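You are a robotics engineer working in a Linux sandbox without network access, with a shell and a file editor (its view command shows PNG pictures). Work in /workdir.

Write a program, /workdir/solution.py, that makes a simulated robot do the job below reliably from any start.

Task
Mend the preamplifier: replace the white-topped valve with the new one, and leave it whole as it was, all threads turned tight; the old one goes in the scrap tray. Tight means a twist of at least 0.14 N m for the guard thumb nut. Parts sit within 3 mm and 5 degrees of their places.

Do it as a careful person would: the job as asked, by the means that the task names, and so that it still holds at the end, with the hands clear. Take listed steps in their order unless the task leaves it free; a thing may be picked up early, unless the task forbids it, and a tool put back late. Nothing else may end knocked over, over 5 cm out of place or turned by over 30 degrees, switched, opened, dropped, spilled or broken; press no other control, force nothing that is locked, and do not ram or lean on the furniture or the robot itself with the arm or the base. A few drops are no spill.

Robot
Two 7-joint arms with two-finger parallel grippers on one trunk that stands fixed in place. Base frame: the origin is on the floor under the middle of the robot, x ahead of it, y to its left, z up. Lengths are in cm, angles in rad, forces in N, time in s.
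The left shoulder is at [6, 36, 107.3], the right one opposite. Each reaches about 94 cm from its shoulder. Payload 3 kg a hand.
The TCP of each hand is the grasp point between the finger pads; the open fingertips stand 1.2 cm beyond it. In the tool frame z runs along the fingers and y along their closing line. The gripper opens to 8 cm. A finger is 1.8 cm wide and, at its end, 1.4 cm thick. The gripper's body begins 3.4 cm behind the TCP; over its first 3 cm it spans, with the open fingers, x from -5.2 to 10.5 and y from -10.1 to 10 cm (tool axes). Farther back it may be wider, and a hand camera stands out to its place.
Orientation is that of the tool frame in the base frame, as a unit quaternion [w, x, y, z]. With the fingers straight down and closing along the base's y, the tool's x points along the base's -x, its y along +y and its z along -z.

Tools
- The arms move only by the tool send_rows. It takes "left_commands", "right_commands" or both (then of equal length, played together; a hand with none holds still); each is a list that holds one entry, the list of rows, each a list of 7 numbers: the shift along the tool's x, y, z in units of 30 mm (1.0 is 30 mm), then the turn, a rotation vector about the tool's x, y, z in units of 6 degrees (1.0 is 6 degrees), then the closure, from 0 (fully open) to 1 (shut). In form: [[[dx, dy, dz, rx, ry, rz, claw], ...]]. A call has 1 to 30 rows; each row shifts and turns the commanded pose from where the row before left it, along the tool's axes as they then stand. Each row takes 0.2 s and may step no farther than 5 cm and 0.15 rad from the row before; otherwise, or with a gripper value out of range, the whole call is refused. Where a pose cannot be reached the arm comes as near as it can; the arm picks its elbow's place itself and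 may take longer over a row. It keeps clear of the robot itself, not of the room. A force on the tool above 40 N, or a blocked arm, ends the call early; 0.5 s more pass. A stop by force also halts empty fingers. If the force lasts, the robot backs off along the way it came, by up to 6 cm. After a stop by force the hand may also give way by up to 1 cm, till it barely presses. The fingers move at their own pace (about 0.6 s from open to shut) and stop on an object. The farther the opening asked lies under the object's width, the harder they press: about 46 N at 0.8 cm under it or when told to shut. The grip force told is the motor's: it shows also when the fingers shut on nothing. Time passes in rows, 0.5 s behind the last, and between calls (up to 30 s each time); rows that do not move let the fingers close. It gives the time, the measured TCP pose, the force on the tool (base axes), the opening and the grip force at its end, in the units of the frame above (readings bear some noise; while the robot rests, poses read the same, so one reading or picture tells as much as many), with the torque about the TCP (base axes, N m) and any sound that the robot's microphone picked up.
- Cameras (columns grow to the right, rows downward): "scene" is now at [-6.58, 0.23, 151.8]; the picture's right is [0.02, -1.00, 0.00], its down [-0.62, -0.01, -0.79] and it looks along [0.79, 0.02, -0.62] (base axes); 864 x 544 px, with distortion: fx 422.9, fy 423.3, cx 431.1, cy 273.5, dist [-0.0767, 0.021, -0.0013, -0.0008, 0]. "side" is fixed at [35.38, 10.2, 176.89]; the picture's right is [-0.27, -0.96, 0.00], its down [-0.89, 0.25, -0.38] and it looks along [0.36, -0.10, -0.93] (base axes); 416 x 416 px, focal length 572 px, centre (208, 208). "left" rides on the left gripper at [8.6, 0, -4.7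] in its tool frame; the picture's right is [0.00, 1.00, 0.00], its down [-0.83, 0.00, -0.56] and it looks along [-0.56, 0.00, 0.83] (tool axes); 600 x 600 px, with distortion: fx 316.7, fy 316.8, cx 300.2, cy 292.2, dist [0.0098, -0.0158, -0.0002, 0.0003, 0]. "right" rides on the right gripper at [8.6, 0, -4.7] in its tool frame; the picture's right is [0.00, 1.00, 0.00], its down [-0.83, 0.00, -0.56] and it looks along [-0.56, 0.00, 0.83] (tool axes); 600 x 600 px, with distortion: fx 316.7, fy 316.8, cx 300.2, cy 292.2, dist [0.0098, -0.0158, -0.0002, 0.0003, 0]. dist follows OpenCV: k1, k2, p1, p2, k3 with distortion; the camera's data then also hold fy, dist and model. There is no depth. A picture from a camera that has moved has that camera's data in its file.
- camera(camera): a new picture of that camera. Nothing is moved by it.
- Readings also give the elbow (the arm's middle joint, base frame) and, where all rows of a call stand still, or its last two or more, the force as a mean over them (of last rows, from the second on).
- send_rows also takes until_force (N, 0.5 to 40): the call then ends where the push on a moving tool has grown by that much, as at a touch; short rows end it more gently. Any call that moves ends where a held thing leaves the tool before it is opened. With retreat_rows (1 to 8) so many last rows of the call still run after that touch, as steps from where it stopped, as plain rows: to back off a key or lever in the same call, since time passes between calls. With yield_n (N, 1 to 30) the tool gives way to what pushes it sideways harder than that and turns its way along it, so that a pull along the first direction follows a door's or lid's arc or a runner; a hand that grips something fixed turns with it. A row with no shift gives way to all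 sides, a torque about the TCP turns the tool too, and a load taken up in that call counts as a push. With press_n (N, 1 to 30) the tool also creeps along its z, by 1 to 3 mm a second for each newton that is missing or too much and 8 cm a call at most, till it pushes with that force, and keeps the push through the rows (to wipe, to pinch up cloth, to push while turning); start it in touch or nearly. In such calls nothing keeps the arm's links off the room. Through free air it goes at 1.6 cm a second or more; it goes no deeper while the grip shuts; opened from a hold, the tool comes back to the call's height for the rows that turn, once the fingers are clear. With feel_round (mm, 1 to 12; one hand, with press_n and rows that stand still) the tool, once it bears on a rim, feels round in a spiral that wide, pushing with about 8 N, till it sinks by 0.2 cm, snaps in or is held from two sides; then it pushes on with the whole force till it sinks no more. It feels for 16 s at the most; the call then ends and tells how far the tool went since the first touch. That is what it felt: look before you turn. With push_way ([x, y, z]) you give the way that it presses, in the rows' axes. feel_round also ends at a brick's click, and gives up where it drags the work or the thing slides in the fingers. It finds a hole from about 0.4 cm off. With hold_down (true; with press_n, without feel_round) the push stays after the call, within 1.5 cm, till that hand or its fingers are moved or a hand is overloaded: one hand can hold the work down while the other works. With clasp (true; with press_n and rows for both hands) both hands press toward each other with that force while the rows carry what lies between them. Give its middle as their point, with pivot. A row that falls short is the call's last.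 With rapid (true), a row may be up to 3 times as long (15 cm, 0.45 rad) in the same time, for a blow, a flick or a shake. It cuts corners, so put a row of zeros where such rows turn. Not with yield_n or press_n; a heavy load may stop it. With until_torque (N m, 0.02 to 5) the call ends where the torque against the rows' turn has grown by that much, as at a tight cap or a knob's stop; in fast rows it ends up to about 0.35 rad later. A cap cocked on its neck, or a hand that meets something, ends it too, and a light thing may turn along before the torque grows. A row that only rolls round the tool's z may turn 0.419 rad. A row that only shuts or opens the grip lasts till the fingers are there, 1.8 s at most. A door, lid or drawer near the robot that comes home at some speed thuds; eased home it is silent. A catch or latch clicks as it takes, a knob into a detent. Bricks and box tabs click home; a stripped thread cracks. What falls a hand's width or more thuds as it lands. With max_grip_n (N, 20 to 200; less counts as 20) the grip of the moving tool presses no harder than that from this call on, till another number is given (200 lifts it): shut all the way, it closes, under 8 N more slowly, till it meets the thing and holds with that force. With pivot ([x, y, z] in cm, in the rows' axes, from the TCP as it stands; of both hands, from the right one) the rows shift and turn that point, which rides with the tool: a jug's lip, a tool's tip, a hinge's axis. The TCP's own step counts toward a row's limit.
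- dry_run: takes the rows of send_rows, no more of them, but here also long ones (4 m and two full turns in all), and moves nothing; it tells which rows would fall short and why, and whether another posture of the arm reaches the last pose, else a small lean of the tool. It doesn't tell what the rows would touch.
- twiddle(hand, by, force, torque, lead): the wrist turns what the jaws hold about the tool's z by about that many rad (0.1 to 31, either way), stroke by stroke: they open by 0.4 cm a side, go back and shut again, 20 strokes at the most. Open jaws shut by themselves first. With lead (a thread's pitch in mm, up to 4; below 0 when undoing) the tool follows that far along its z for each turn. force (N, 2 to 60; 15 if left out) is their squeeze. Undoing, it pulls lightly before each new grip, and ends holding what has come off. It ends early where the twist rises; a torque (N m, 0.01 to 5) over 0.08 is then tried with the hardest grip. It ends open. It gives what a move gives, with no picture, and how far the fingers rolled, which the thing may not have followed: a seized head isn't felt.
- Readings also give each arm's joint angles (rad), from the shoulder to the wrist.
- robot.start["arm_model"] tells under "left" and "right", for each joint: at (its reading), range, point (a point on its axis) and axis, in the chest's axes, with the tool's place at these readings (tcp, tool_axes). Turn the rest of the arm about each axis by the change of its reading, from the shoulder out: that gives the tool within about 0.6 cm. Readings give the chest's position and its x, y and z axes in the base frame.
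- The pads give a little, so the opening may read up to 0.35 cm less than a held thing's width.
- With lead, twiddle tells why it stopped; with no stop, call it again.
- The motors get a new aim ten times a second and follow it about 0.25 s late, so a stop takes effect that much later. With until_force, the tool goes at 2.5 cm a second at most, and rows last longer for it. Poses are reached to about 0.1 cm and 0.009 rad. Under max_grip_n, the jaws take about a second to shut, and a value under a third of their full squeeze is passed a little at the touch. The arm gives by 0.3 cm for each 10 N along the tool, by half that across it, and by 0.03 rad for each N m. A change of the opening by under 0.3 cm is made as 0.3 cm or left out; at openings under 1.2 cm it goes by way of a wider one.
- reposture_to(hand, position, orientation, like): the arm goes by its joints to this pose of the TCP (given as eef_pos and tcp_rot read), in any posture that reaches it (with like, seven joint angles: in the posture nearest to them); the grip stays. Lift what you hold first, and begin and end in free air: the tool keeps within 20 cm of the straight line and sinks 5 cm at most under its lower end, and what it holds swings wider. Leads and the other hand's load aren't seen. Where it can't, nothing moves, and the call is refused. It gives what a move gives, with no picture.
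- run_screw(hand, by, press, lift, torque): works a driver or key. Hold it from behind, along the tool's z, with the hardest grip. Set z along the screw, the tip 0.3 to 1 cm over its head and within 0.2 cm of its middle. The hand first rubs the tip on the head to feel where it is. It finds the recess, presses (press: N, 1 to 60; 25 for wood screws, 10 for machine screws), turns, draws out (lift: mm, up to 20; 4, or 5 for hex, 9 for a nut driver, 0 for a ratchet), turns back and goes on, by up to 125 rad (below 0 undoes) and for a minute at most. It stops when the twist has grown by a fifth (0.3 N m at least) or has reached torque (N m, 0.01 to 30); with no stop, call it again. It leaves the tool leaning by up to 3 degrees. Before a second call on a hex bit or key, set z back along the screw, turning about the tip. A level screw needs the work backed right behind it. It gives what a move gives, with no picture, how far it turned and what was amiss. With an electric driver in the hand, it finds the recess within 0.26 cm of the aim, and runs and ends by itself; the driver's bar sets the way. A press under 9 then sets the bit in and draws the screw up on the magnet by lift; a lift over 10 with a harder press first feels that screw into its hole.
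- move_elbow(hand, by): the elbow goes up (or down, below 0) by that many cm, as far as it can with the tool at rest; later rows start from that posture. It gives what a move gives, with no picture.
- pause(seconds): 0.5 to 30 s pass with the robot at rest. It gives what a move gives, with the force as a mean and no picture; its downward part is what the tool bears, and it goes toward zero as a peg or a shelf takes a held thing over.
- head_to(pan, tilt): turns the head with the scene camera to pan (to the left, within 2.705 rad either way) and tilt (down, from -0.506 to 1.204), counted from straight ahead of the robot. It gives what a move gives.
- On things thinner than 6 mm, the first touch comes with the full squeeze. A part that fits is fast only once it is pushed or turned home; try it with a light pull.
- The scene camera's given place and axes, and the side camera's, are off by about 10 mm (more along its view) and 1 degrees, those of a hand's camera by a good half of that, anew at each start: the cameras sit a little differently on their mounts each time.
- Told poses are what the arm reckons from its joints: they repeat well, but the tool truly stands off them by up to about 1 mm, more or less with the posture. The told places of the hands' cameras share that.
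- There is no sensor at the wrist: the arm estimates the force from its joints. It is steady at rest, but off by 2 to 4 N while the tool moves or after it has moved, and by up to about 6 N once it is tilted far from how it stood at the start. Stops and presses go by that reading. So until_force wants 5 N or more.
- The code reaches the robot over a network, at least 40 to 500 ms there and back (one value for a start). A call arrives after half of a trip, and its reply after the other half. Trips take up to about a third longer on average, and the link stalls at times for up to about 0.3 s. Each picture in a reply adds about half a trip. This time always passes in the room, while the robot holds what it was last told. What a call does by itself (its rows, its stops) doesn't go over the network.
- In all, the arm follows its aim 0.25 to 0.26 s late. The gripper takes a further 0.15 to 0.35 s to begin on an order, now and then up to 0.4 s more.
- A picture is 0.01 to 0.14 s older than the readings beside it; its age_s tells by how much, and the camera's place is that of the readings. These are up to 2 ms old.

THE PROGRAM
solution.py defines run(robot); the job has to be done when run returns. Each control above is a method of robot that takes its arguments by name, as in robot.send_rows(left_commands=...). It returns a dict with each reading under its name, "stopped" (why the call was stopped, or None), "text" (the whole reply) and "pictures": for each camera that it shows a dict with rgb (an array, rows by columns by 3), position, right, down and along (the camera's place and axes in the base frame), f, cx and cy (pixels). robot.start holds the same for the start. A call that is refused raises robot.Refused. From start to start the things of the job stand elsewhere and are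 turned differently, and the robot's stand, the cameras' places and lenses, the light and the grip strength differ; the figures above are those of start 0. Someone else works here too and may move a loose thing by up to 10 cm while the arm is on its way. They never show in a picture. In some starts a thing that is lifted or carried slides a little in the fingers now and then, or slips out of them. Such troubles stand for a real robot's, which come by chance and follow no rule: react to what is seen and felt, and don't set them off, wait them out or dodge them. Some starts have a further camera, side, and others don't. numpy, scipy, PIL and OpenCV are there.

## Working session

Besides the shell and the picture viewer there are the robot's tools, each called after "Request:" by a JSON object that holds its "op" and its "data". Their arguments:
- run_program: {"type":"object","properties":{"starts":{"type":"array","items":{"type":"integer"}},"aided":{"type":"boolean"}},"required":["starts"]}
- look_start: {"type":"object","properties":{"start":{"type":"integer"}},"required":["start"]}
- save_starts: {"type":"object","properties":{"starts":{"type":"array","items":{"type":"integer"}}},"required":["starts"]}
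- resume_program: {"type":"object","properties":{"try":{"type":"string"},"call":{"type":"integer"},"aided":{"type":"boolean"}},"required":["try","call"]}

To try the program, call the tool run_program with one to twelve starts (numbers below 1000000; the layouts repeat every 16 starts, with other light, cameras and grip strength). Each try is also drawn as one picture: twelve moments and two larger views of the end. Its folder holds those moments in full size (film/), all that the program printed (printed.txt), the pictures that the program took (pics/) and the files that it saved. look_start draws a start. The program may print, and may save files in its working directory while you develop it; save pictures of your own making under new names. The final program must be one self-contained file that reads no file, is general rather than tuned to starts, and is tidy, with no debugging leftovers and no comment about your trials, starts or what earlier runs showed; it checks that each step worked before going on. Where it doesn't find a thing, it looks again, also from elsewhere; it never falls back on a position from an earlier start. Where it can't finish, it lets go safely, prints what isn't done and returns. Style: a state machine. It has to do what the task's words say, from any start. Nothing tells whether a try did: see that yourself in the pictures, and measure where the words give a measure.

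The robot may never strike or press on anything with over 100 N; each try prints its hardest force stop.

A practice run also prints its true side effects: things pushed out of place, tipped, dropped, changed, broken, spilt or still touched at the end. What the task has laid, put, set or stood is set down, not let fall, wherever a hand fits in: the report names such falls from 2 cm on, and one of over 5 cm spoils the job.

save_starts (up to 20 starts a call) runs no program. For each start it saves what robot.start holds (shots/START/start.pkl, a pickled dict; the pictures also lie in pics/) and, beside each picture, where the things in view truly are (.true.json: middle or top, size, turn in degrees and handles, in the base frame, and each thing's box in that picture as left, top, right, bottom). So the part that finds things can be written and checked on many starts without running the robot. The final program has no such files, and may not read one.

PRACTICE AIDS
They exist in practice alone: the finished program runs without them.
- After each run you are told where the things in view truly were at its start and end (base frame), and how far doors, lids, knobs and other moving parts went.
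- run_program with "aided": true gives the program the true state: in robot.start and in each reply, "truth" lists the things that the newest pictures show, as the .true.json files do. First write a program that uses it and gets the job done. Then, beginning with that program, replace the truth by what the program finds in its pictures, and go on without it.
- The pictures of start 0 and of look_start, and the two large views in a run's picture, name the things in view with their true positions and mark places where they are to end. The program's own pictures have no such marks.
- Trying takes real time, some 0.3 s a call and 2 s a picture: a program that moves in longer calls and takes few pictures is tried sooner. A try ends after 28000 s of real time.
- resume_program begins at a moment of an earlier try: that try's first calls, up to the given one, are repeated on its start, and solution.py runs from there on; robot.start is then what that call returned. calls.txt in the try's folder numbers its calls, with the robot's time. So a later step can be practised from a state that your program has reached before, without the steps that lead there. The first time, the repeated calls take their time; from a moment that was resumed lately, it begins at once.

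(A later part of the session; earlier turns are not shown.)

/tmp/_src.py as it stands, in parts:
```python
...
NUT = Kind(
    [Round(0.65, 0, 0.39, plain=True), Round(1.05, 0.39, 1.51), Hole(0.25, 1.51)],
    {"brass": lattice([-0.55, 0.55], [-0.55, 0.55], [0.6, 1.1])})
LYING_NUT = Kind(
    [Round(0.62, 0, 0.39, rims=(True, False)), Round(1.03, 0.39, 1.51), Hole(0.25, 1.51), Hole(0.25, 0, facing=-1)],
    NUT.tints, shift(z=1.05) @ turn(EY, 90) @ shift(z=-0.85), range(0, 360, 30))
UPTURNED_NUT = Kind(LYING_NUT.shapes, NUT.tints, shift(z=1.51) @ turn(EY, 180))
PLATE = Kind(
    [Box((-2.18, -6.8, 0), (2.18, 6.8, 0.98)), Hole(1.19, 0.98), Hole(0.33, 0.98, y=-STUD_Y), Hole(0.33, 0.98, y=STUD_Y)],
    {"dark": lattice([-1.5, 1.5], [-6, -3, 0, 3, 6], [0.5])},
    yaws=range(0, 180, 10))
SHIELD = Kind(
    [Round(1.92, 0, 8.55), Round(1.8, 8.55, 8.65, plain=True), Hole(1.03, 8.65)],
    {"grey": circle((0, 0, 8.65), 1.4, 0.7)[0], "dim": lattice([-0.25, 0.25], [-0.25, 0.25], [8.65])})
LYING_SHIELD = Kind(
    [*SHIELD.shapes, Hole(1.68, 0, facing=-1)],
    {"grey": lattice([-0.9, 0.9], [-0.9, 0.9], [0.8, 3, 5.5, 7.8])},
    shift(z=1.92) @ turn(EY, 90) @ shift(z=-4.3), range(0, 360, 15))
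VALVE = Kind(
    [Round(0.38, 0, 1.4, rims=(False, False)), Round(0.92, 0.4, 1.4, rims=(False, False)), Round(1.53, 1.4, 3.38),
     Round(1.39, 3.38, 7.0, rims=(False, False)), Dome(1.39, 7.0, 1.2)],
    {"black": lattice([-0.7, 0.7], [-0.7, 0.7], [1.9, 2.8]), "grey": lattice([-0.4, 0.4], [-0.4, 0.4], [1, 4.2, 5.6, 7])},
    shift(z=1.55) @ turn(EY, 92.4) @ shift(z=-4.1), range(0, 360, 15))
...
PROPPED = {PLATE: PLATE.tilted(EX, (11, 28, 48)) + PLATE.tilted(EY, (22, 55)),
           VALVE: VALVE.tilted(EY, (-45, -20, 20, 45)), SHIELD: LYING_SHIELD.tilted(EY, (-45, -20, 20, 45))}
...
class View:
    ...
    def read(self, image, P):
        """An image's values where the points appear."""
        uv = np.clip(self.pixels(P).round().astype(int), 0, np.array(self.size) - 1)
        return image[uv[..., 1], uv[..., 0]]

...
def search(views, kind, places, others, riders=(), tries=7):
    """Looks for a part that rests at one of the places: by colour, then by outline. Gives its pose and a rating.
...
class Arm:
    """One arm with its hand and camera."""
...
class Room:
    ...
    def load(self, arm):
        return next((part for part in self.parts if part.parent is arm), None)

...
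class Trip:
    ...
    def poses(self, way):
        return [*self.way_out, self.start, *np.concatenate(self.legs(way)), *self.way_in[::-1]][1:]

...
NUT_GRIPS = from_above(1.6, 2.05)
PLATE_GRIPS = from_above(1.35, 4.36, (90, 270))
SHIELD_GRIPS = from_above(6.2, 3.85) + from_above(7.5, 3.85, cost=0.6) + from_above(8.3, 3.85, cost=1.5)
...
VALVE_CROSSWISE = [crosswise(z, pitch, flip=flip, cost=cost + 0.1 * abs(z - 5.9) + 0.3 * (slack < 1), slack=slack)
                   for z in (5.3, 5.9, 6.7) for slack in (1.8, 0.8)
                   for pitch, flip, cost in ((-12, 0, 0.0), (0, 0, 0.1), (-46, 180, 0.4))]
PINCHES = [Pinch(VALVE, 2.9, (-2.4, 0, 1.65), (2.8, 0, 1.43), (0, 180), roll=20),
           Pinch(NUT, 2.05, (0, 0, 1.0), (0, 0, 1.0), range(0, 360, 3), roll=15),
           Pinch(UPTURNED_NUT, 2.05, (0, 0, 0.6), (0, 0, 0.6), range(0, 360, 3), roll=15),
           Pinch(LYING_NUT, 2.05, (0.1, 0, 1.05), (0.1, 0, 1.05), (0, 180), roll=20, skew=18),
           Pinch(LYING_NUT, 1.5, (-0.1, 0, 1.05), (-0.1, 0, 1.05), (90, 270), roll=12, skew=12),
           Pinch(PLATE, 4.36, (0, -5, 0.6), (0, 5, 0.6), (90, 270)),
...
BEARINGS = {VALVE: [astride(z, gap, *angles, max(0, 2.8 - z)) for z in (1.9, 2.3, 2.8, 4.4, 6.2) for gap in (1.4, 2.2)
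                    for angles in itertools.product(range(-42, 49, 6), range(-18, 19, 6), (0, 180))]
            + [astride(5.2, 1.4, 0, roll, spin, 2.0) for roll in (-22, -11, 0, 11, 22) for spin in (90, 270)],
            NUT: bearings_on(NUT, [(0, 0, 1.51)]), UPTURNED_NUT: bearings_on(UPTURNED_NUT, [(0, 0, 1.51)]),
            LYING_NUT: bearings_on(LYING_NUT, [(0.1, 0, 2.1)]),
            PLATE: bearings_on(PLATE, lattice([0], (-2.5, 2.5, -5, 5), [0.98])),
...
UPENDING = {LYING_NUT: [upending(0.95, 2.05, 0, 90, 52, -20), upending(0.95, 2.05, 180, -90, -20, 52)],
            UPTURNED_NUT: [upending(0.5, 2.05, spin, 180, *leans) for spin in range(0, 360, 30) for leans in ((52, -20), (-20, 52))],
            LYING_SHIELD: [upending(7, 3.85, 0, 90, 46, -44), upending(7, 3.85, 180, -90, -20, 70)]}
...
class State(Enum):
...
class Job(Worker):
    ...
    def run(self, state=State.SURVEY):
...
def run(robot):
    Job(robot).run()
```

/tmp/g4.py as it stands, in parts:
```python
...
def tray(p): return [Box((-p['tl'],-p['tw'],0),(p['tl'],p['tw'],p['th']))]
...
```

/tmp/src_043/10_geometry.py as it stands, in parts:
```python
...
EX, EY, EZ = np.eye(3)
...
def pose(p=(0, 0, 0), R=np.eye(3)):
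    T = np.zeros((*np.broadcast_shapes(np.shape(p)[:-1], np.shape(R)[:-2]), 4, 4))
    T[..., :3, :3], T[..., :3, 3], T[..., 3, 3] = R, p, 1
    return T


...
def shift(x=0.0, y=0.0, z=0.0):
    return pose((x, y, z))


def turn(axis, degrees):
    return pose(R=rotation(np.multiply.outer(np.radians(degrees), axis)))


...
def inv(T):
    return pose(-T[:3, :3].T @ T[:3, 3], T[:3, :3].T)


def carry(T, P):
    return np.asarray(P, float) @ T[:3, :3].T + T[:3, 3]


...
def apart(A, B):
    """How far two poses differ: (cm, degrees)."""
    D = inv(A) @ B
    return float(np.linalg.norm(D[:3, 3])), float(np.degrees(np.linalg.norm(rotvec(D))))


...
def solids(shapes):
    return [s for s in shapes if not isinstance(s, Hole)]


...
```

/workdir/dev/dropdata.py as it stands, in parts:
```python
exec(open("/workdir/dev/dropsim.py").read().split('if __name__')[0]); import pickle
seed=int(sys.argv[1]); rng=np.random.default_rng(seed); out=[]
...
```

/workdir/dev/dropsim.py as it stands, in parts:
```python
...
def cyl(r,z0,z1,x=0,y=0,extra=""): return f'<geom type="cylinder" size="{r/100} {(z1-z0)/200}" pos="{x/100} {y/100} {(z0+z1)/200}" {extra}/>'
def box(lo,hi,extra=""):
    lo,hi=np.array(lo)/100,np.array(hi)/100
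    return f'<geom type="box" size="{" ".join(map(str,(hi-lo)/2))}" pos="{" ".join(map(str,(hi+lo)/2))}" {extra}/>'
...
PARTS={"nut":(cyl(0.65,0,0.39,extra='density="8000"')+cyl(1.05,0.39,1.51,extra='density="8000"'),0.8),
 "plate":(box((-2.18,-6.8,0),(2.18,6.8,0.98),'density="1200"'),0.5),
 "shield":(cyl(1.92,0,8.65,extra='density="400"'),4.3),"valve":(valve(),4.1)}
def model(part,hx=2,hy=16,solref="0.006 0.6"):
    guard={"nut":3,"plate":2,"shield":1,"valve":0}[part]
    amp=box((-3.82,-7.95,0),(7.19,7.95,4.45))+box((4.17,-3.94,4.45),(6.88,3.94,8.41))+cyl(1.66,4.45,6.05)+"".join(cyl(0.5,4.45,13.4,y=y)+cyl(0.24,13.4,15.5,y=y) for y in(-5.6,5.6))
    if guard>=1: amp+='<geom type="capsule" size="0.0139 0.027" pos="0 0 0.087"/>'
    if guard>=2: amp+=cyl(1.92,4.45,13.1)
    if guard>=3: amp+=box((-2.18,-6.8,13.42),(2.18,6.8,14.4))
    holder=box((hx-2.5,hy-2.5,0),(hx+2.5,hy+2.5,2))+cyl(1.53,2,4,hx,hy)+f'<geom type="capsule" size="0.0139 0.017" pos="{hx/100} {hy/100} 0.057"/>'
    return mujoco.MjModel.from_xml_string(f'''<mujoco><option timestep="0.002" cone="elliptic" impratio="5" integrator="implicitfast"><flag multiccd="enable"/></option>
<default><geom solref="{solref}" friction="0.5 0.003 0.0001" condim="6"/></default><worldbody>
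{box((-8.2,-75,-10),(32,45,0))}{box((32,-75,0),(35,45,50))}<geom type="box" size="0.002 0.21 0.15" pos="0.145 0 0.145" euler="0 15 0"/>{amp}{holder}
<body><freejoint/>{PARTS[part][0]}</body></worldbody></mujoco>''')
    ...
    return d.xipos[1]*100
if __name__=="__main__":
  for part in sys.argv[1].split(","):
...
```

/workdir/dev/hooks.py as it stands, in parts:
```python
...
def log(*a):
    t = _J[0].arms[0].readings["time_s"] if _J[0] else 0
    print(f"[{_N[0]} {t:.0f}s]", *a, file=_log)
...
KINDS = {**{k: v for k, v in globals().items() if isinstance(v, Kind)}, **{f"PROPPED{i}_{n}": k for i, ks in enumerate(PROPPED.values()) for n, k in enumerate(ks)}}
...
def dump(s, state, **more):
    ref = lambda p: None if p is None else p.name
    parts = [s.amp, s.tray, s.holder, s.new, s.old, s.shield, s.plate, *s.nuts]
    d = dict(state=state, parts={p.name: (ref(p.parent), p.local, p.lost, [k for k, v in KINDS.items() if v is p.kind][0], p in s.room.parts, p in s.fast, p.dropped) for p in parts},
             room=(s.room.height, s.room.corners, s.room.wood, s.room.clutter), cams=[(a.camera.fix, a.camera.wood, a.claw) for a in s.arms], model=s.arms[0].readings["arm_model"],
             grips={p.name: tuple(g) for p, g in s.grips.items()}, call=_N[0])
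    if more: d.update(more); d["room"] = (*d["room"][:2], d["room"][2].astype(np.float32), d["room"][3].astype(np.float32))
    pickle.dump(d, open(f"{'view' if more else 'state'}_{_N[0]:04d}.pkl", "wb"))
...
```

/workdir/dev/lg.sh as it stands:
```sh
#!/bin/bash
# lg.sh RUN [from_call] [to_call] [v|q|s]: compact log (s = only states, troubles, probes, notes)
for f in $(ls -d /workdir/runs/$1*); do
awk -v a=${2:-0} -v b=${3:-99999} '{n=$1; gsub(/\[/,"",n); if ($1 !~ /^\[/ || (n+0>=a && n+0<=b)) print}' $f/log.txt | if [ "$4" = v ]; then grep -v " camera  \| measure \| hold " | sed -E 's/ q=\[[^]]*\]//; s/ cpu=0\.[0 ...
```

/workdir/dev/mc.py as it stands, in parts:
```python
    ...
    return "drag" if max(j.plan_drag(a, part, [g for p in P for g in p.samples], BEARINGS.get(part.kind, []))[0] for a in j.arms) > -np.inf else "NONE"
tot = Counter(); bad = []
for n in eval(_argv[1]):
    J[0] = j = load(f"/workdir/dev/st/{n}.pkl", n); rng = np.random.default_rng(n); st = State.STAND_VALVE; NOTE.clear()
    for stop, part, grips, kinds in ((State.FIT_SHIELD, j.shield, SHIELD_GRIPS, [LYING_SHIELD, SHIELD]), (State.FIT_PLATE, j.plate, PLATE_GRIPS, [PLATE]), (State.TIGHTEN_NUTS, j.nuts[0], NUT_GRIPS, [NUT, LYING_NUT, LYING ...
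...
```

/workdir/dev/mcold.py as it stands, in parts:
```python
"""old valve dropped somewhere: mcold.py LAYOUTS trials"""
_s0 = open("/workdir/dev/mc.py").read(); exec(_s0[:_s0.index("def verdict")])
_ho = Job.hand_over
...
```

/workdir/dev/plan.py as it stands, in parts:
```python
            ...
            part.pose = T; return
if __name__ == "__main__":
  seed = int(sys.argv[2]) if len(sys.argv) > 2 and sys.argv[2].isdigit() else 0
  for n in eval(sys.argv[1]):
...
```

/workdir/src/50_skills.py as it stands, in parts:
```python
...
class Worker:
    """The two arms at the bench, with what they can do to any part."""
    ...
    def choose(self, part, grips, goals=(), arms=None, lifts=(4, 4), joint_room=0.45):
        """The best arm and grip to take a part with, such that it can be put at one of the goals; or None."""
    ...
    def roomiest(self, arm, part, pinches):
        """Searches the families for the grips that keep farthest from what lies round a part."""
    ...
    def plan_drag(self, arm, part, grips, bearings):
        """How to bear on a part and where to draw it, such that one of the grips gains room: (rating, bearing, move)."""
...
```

```bash
cd /workdir; ./dev/lg.sh 043_start123 257 262 v | cut -c1-200;  ./dev/lg.sh 043_start119 107 135 v | cut -c1-200 | grep -v "rows [0-9]* p"; ./dev/lg.sh 043_start119 110 110 v | cut -c1-200; grep -h "held thing left\|slipped out" runs/0*/log.txt | grep -c TROUBLE
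```

```text
[257 922s] r rows 1 p=[61.18 -4.01 81.58] yaw=44.8 lean=0.3 F=[ 0.1 -0.7 1.6] Mz=0.00 gap=1.94
[258 924s] r rows 10 p=[61.13 -3.97 83.96] yaw=44.8 lean=0.3 F=[ 0.5 -0.7 -1.7] Mz=-0.06 gap=1.94
[259 926s] r rows 3 p=[61.17 -4.05 85.53] yaw=44.8 lean=0.3 F=[ 0.1 -1.1 -2.5] Mz=-0.10 gap=1.94
[261 928s] NOTE heard: thud stopped in row 5: the held thing left the tool
[261 928s] r rows 11 p=[61.95 0.97 94.16] yaw=45.3 lean=0.0 F=[0.6 1.1 0.6] Mz=0.01 gap=0.0 heard: thud stopped in row 5: the held thing left the tool
[261 928s] TROUBLE TIGHTEN_NUTS: the right arm was stopped: stopped in row 5 (right hand): the held thing left the tool; the commanded pose is now the measured one
[262 930s] r rows 1 p=[61.93 1. 94.18] yaw=45.3 lean=0.0 F=[1.1 1.7 0.8] Mz=0.07 gap=3.89
[107 595s] l rows 10 {'until_force': 6.0} p=[66.14 10.07 94.72] yaw=-90.0 lean=0.3 F=[0.5 0. 3.1] Mz=0.12 gap=6.12
[110 599s] NOTE stopped in row 7: the held thing left the tool
[110 599s] TROUBLE LIFT_PLATE: the left arm was stopped: stopped in row 7 (left hand): the held thing left the tool; the commanded pose is now the measured one
[116 609s] seat guard plate [ 0. 0. 13.42] 0.83
[116 609s] seat guard plate [ 0. 0. 14.82] 0.00
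[116 609s] look_below guard plate -> preamplifier []
[116 609s] STATE LIFT_PLATE
[116 609s] choose guard plate ('left', array([0. , 0. , 1.35]), array([ 0., 0., -1.]))
[120 616s] l rows 9 {'until_force': 6.0} p=[66.06 10.07 94.74] yaw=-90.0 lean=0.1 F=[ 0.3 -0.3 2.8] Mz=0.18 gap=6.19
[128 633s] l rows 8 {'until_force': 6.0} p=[66.48 44.03 81.97] yaw=-0.0 lean=0.4 F=[ 0. -0.3 2.1] Mz=0.34 gap=4.32
[129 636s] l rows 10 {'until_force': 6.0} p=[66.46 44.02 81.38] yaw=0.0 lean=0.2 F=[ 1.6 -1. 2.3] Mz=0.23 gap=4.32 stopped in row 9: TOUCH
[129 636s] let go guard plate [66.46 44.02 80.03] [66.46 44.02 79.98]
[131 639s] STATE LIFT_SHIELD
[131 639s] choose shield ('left', array([0. , 0. , 7.5]), array([ 0., 0., -1.]))
[110 599s] NOTE stopped in row 7: the held thing left the tool
[110 599s] l rows 10 p=[66.17 10.05 96.47] yaw=-90.0 lean=0.5 F=[ 1.1 -1.3 1.9] Mz=-0.13 gap=3.31 stopped in row 7: the held thing left the tool
[110 599s] TROUBLE LIFT_PLATE: the left arm was stopped: stopped in row 7 (left hand): the held thing left the tool; the commanded pose is now the measured one
16
```

```bash
cd /workdir; python - <<'E'
import glob,re
import numpy as np
for d in sorted(glob.glob("runs/*")):
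    try: L=open(d+"/log.txt").read().split("\n")
    except: continue
    for i,l in enumerate(L):
        if "send_rows" in l and "held thing left" in l and not any("INJECT" in k for k in L[i:i+4]):
            prev=[k for k in L[max(0,i-8):i] if re.search(r"\]     "+l.split("]     ")[1][0],k)][-1]
            P=lambda s: np.array(re.search(r"p=\[(.*?)\]",s)[1].split(),float)
            st=[k for k in L[:i] if "STATE" in k][-1].split()[-1]
            fin=[re.sub(r"\s+"," ",k.split("] ",1)[1])[:110] for k in L[i:i+160] if re.search("look_below|seek .* True|GONE",k)][:2]
            print(d[5:],st,P(prev),"->",P(l),re.search(r"send_rows (\d+)",l)[1],re.search(r"row (\d+)",l)[1],re.search(r"gap=(\S+)",l)[1],"|",*fin)
E
```

```text
021_start5 UNDO_NUTS [71.02 15.62 96.82] -> [71.06 15.58 99.25] 10 10 0.95 |Traceback (most recent call last):
  File "<stdin>", line 8, in <module>
IndexError: list index out of range
```

```bash
cd /workdir; python - <<'E'
import glob,re
import numpy as np
for d in sorted(glob.glob("runs/*")):
    try: L=open(d+"/log.txt").read().split("\n")
    except: continue
    for i,l in enumerate(L):
      try:
        if "send_rows" in l and "held thing left" in l and not any("INJECT" in k for k in L[i:i+4]):
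            prev=[k for k in L[max(0,i-12):i] if re.search(r"\]     "+l.split("]     ")[1][0],k)][-1]
            P=lambda s: np.array(re.search(r"p=\[(.*?)\]",s)[1].split(),float).round(1)
            st=[k for k in L[:i] if "STATE" in k][-1].split()[-1]
            fin=[re.sub(r"\s+"," ",k.split("] ",1)[1])[:110] for k in L[i:i+160] if re.search("look_below|seek .* True|GONE",k)][:2]
            print(d[5:],st,P(prev),"->",P(l),re.search(r"send_rows (\d+)",l)[1],re.search(r"row (\d+)",l)[1],re.search(r"gap=(\S+)",l)[1],"|",*fin)
      except Exception as e: print(d, "?")
E
```

```text
021_start5 UNDO_NUTS [71.  15.6 96.8] -> [71.1 15.6 99.2] 10 10 0.95 |
028_start40 LIFT_SHIELD [ 47.9  36.1 118.2] -> [ 62.9  16.4 114.8] 19 10 2.52 |  look_below shield -> None [([41.1, 48.6, 2.0], -146.0, 90)]  look_below shield -> None [([41.1, 48.6, 2.0], -146.0, 90)]
028_start42 STAND_VALVE [ 48.   36.1 118.2] -> [67.5 35.2 89.6] 13 11 0.0 |  look_below new valve -> None [([74.8, 32.0, 81.5], 59.0, 93)]  seek new valve True [77.79 29.26 81.63] ERR [-0.08 -0.03 -0.04] yaw -41.5/59.0 tilt 92.4/93
030_start44 LIFT_PLATE [76.1 10.  94.8] -> [76.1 10.  96.7] 10 8 3.32 |  look_below guard plate -> preamplifier [([76.0, 10.0, 93.9], -90.0, 0)]
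030_start51 TIGHTEN_NUTS [74.5 -2.  84. ] -> [74.6 -2.  85.4] 3 3 0.0 |  look_below right nut -> None [([76.3, 36.1, 80.7], 167.0, 0), ([72.7, -1.7, 81.0], 55.0, 90)]  seek right nut True [72.67 -1.62 79.93] ERR [-0.03 0.08 -0.32] yaw 0.0/55.0 tilt 0.0/90
031_start51 TIGHTEN_NUTS [76.4 36.1 85.6] -> [ 76.2  26.3 100. ] 16 10 0.0 |  look_below left nut -> None [([76.5, 30.2, 80.7], -180.0, 0), ([76.0, 9.3, 95.1], -89.0, 0)]  seek left nut True [76.6 30.2 79.93] ERR [ 0.1 0. -0.02] yaw 0.0/-180.0 tilt 0.0/0
038_start58 FIT_PLATE [71.1 43.1 85.2] -> [71.  35.8 94.8] 18 4 0.0 |  look_below guard plate -> None [([70.0, 34.1, 81.8], -39.0, 11)]  look_below guard plate -> None [([70.0, 34.1, 81.8], -39.0, 11)]
038_start61 TIGHTEN_NUTS [71.4 -0.9 85.4] -> [ 67.4   5.4 100.4] 12 6 0.0 |  look_below right nut -> None [([69.3, 39.0, 80.7], 162.0, 0), ([66.2, 5.5, 81.0], -129.0, 90)]  seek right nut True LYING_NUT [66.71 5.07 80.94] ERR [-0.04 0.07 -0.06] yaw 137.8/-129.0 tilt 90.0/90
038_start65 LIFT_PLATE [66.2 20.1 97.1] -> [66.1 20.1 98.8] 3 3 3.33 |  look_below guard plate -> preamplifier [([66.0, 20.0, 93.9], -90.0, 0)]
039_start79 LIFT_PLATE [76.1  5.  94.8] -> [76.1  5.  97.3] 10 10 3.33 |  look_below guard plate -> preamplifier [([76.1, 5.0, 93.9], -90.0, 0)]  look_below shield -> None [([-11.5, 58.2, 2.0], 132.0, 90)]
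040_start90 STAND_VALVE [71.2 51.8 84.2] -> [71.2 51.8 85.8] 3 3 0.0 |  look_below new valve -> None [([71.6, 52.4, 81.5], -23.0, 93)]  seek new valve True VALVE [74.99 54.87 81.73] ERR [0.09 0.04 0.05] yaw 36.4/-23.0 tilt 92.4/93
040_start90 TIGHTEN_NUTS [69.4 -5.  81.6] -> [69.4 -4.9 83.5] 10 7 0.0 |  look_below right nut -> None [([69.0, 33.5, 81.0], -178.0, 90), ([69.5, -5.1, 80.7], -48.0, 0)]  seek right nut True NUT [69.62 -5.17 80. ] ERR [ 0.12 -0.07 0.05] yaw 0.0/-48.0 tilt 0.0/0
041_start104 UNDO_NUTS [76.1  9.3 97. ] -> [76.1  9.2 98.8] 10 7 0.93 |  look_below right nut -> None []  seek right nut True UPTURNED_NUT [ 76.6 -32.33 81.41] 
041_start110 LIFT_PLATE [71.   5.  98.7] -> [ 68.8  23.6 100.7] 24 8 0.0 |  look_below guard plate -> None []  look_below guard plate -> None []
043_start119 LIFT_PLATE [66.1 10.1 94.7] -> [66.2 10.  96.5] 10 7 3.31 |  look_below guard plate -> preamplifier []
043_start123 TIGHTEN_NUTS [61.2 -4.  85.5] -> [62.   1.  94.2] 11 5 0.0 |  look_below right nut -> None []  seek right nut True LYING_NUT [68.52 3.76 80.9 ] 
```

```bash
cd /workdir; cat > dev/mcreal.py <<'E'
"""falls along the planned routes, by my own drop model, and whether they can be recovered: mcreal.py LAYOUTS n out"""
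_argv = __import__("sys").argv
_s = open("/workdir/dev/mc.py").read(); exec(_s[:_s.index("tot = Counter()")])
import mujoco
_d = open("/workdir/dev/dropsim.py").read(); exec(_d[_d.index("def cyl"):_d.index("def model")])
SN = []; _play = Arm.play
def play2(self, poses, **o):
    j = J[0]; load = j.room.load(self); poses = list(poses)
    if load and not o and apart(self.pose, poses[-1])[0] > 0.5:
        if not SN or SN[-1]["grip"] is not j.grips[load] or SN[-1]["part"] is not load or SN[-1].get("done"):
            SN.append(dict(grip=j.grips[load], part=load, poses=[load.pose], state={p: (p.parent, p.local, p.kind) for p in j.room.parts}))
        SN[-1]["poses"] += [T @ load.local for T in poses]
    return _play(self, poses, **o)
Arm.play = play2
_lg2 = Worker.let_go
def lg2(s, *a):
    if SN: SN[-1]["done"] = True
    _lg2(s, *a)
Worker.let_go = lg2
def geoms(shapes):
    return "".join(box(s.lo, s.hi) if isinstance(s, Box) else f'<geom type="sphere" size="0.0139" pos="0 0 0.0681"/>' if isinstance(s, Dome) else cyl(s.r, s.z0, s.z1, *s.centre[:2]) for s in solids(shapes))
def world(j, part, name):
    a0 = j.amp.pose[:3, 3]; xml = ""
    for p in j.room.parts:
        if p is part: continue
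        T = p.pose; g = geoms(p.kind.shapes) if p is not j.tray else box((-6.17, -3.6, 0), (6.17, 3.6, .4)) + "".join(box((s * 5.7, -3.6, 0), (s * 5.7 + s * .47, 3.6, 2.4)).replace('size="-', 'size="') + box((-6.17, min(s * 3.2, s * 3.6), 0), (6.17, max(s * 3.2, s * 3.6), 2.4)) for s in (-1, 1))
        xml += f'<body pos="{" ".join(map(str, (T[:3, 3] - a0) / 100))}" quat="{" ".join(map(str, np.roll(Rotation.from_matrix(T[:3, :3]).as_quat(), 1)))}">{g}</body>'
    C = j.room.clutter - a0; foot = np.percentile(C[(C[:, 2] < 4) & (abs(C[:, 1]) < 15), 0], 30) - 0.3
    return mujoco.MjModel.from_xml_string(f'''<mujoco><option timestep="0.002" cone="elliptic" impratio="5" integrator="implicitfast"><flag multiccd="enable"/></option>
<default><geom solref="0.006 0.7" friction="0.5 0.003 0.0001" condim="6"/></default><worldbody>{box((-8.2, -75, -10), (32, 52.4 - a0[1], 0))}{box((32, -75, 0), (35, 45, 50))}
<geom type="box" size="0.002 0.22 0.15" pos="{(foot + 4.6) / 100} 0 0.143" euler="0 17 0"/>{cyl(5, 0, 10, 17, 48 - a0[1])}{xml}<body><freejoint/>{PARTS[name][0]}</body></worldbody></mujoco>''')
def classify(part, T, h):
    up = T[2, 2]; k0 = part.kinds[0]
    if k0 is NUT: return NUT if up > .95 else UPTURNED_NUT if up < -.95 else LYING_NUT if abs(up) < .35 else None
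    if k0 is SHIELD: return SHIELD if up > .97 else LYING_SHIELD if abs(up) < .12 else PROPPED[SHIELD][0] if abs(up) < .8 else None
    if k0 is PLATE: return PLATE if abs(up) > .99 else PROPPED[PLATE][0] if abs(up) > .5 else None
    return VALVE if abs(up) < .15 else PROPPED[VALVE][0] if abs(up) < .8 else None
def verdict2(j, part):
    grips = {NUT: NUT_GRIPS, SHIELD: SHIELD_GRIPS, PLATE: PLATE_GRIPS, VALVE: VALVE_CROSSWISE}[part.kinds[0]]
    if part.kind is part.kinds[0] and j.choose(part, grips, lifts=(4, 0)): return "direct"
    if j.choose(part, UPENDING.get(part.kind, []), lifts=(3, 0)): return "direct"
    P = [p for p in PINCHES if p.kind is part.kind.level]
    if any(j.choose(part, j.roomiest(a, part, P), arms=[a], lifts=(3, 0)) for a in sorted(j.arms, key=lambda arm: np.linalg.norm(arm.shoulder - part.middle))): return "aslant"
    return "drag" if max(j.plan_drag(a, part, [g for p in P for g in p.samples], BEARINGS.get(part.kind.level, []))[0] for a in j.arms) > -np.inf else "NONE"
if __name__ == "__main__":
  out = []
  for n in eval(_argv[1]):
    J[0] = j = load(f"/workdir/dev/st/{n}.pkl", n); RNG[0] = rng = np.random.default_rng(n); SN.clear(); allparts = list(j.room.parts)
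    with contextlib.redirect_stdout(io.StringIO()): j.run(State.STAND_VALVE)
    a0 = j.amp.pose[:3, 3]
    for a in j.arms: put(a, a.home, a.home_joints)
    for c, sn in enumerate(SN):
        part = sn["part"]; name = part.name.split()[-1]; j.room.parts[:] = list(sn["state"])
        for p, (parent, local, kind) in sn["state"].items(): p.parent, p.local, p.kind = parent, local, kind
        m = world(j, part, name); M = np.array(sn["poses"]); cen = M[:, :3, :3] @ part.kind.middle + M[:, :3, 3]; run = np.r_[0, np.cumsum(np.linalg.norm(np.diff(cen, axis=0), axis=1))]
        for k in range(int(_argv[2])):
            s = rng.uniform(4, min(run[-1], 30)); i = max(1, np.searchsorted(run, s)); T = M[i].copy(); step = cen[i] - cen[i - 1]; T[:3, 3] -= step * (run[i] - s) / max(run[i] - run[i - 1], 1e-6)
            if name != "nut" and np.hypot(*(T[:2, 3] - a0[:2])) < 0.4: continue
            d = mujoco.MjData(m); d.qpos[:3] = (T[:3, 3] - a0) / 100; d.qpos[3:] = np.roll((Rotation.from_rotvec(rng.normal(0, .04, 3)) * Rotation.from_matrix(T[:3, :3])).as_quat(), 1)
            d.qvel[:3] = step / 20 + rng.normal(0, .02, 3); d.qvel[3:] = rng.normal(0, 1, 3); mujoco.mj_forward(m, d)
            if d.ncon: continue
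            for q in range(60):
                mujoco.mj_step(m, d, 50)
                if d.qpos[2] < -.12 or q > 3 and np.abs(d.qvel).max() < .03: break
            F = pose(d.qpos[:3] * 100 + a0, Rotation.from_quat(np.roll(d.qpos[3:], -1)).as_matrix())
            if name == "plate" and F[2, 2] < 0: F = F @ shift(z=.98) @ turn(EY, 180)
            out.append((n, c, part.name, carry(T, part.kinds[0].middle) - a0, F, {p.name: (p.parent and p.parent.name, p.local, [a for a, b in KINDS.items() if b is p.kind][0]) for p in j.room.parts}))
  pickle.dump(out, open(_argv[3], "wb"))
E
cat > dev/mcjudge.py <<'E'
"""mcjudge.py FILE every [only NONE of FILE2]"""
_argv = __import__("sys").argv
_s = open("/workdir/dev/mcreal.py").read(); exec(_s[:_s.index('if __name__ == "__main__":\n  out')])
def setup(row):
    n, c, name, at_, F, state = row; J[0] = j = load(f"/workdir/dev/st/{n}.pkl", n); things = {p.name: p for p in j.room.parts}; j.room.parts[:] = [things[k] for k in state]
    for k, (parent, local, kind) in state.items(): things[k].parent, things[k].local, things[k].kind = things.get(parent), local, KINDS[kind]
    part = things[name]; part.parent, part.local = None, F; part.kind = classify(part, F, j.room.height) or part.kinds[0]
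    return j, part
if __name__ == "__main__":
  rows = pickle.load(open(_argv[1], "rb"))[::int(_argv[2])]; res = []
  for row in rows:
    j, part = setup(row); F = row[4]; p = carry(F, part.kinds[0].middle) - j.amp.pose[:3, 3]; low = carry(F, part.kind.skin)[:, 2].min() - j.room.height
    if p[2] < -3: v = "FLOOR"
    elif part is j.old and (np.abs(carry(inv(j.tray.pose), part.middle))[:2] < (5, 3)).all(): v = "direct"
    elif classify(part, F, 0) is None: v = "ODD"
    else: v = verdict2(j, part)
    res.append((row, v, p, low, [a for a, b in KINDS.items() if b is part.kind][0]))
    pickle.dump(res, open(_argv[3], "wb"))
E
grep -n "def __init__" -A3 src/10_geometry.py | head -30
```

```text
106:    def __init__(self, lo, hi, plain=False):
107-        self.lo, self.hi = np.minimum(lo, hi).astype(float), np.maximum(lo, hi).astype(float)
108-        self.plain = plain
109-
--
140:    def __init__(self, r, z0, z1, y=0.0, rims=(True, True), plain=False):
141-        self.r, self.z0, self.z1, self.xy, self.rims, self.plain = r, z0, z1, np.array([0, y], float), rims, plain
142-
143-    def outline(self, eye, step):
--
176:    def __init__(self, r, z, height):
177-        self.centre, self.size = z * EZ, np.array([r, r, height])
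178-
179-    def outline(self, eye, step):
--
202:    def __init__(self, r, z, x=0.0, y=0.0, facing=1):
203-        self.r, self.centre, self.facing = r, np.array([x, y, z], float), facing
204-
205-    def outline(self, eye, step):
```

```bash
cd /workdir && ls && wc -l src/*.py && cat dev/build.sh && cat dev/inject.txt
```

```text
__pycache__
dev
pics
runs
shots
solution.py
src
start0
summ.py
    15 src/00_head.py
   237 src/10_geometry.py
   147 src/15_parts.py
   257 src/20_vision.py
   235 src/30_arm.py
   292 src/40_room.py
   608 src/50_skills.py
   561 src/60_job.py
  2352 total
#!/bin/bash
# build.sh [dev]: concatenates src into solution.py; with "dev" appends the logging hooks
cd /workdir; cat src/*.py > solution.py
if [ "$1" = dev ]; then sed "s/@INJECT@/$(cat dev/inject.txt)/" dev/hooks.py >> solution.py; fi
python -m py_compile solution.py
{}
```

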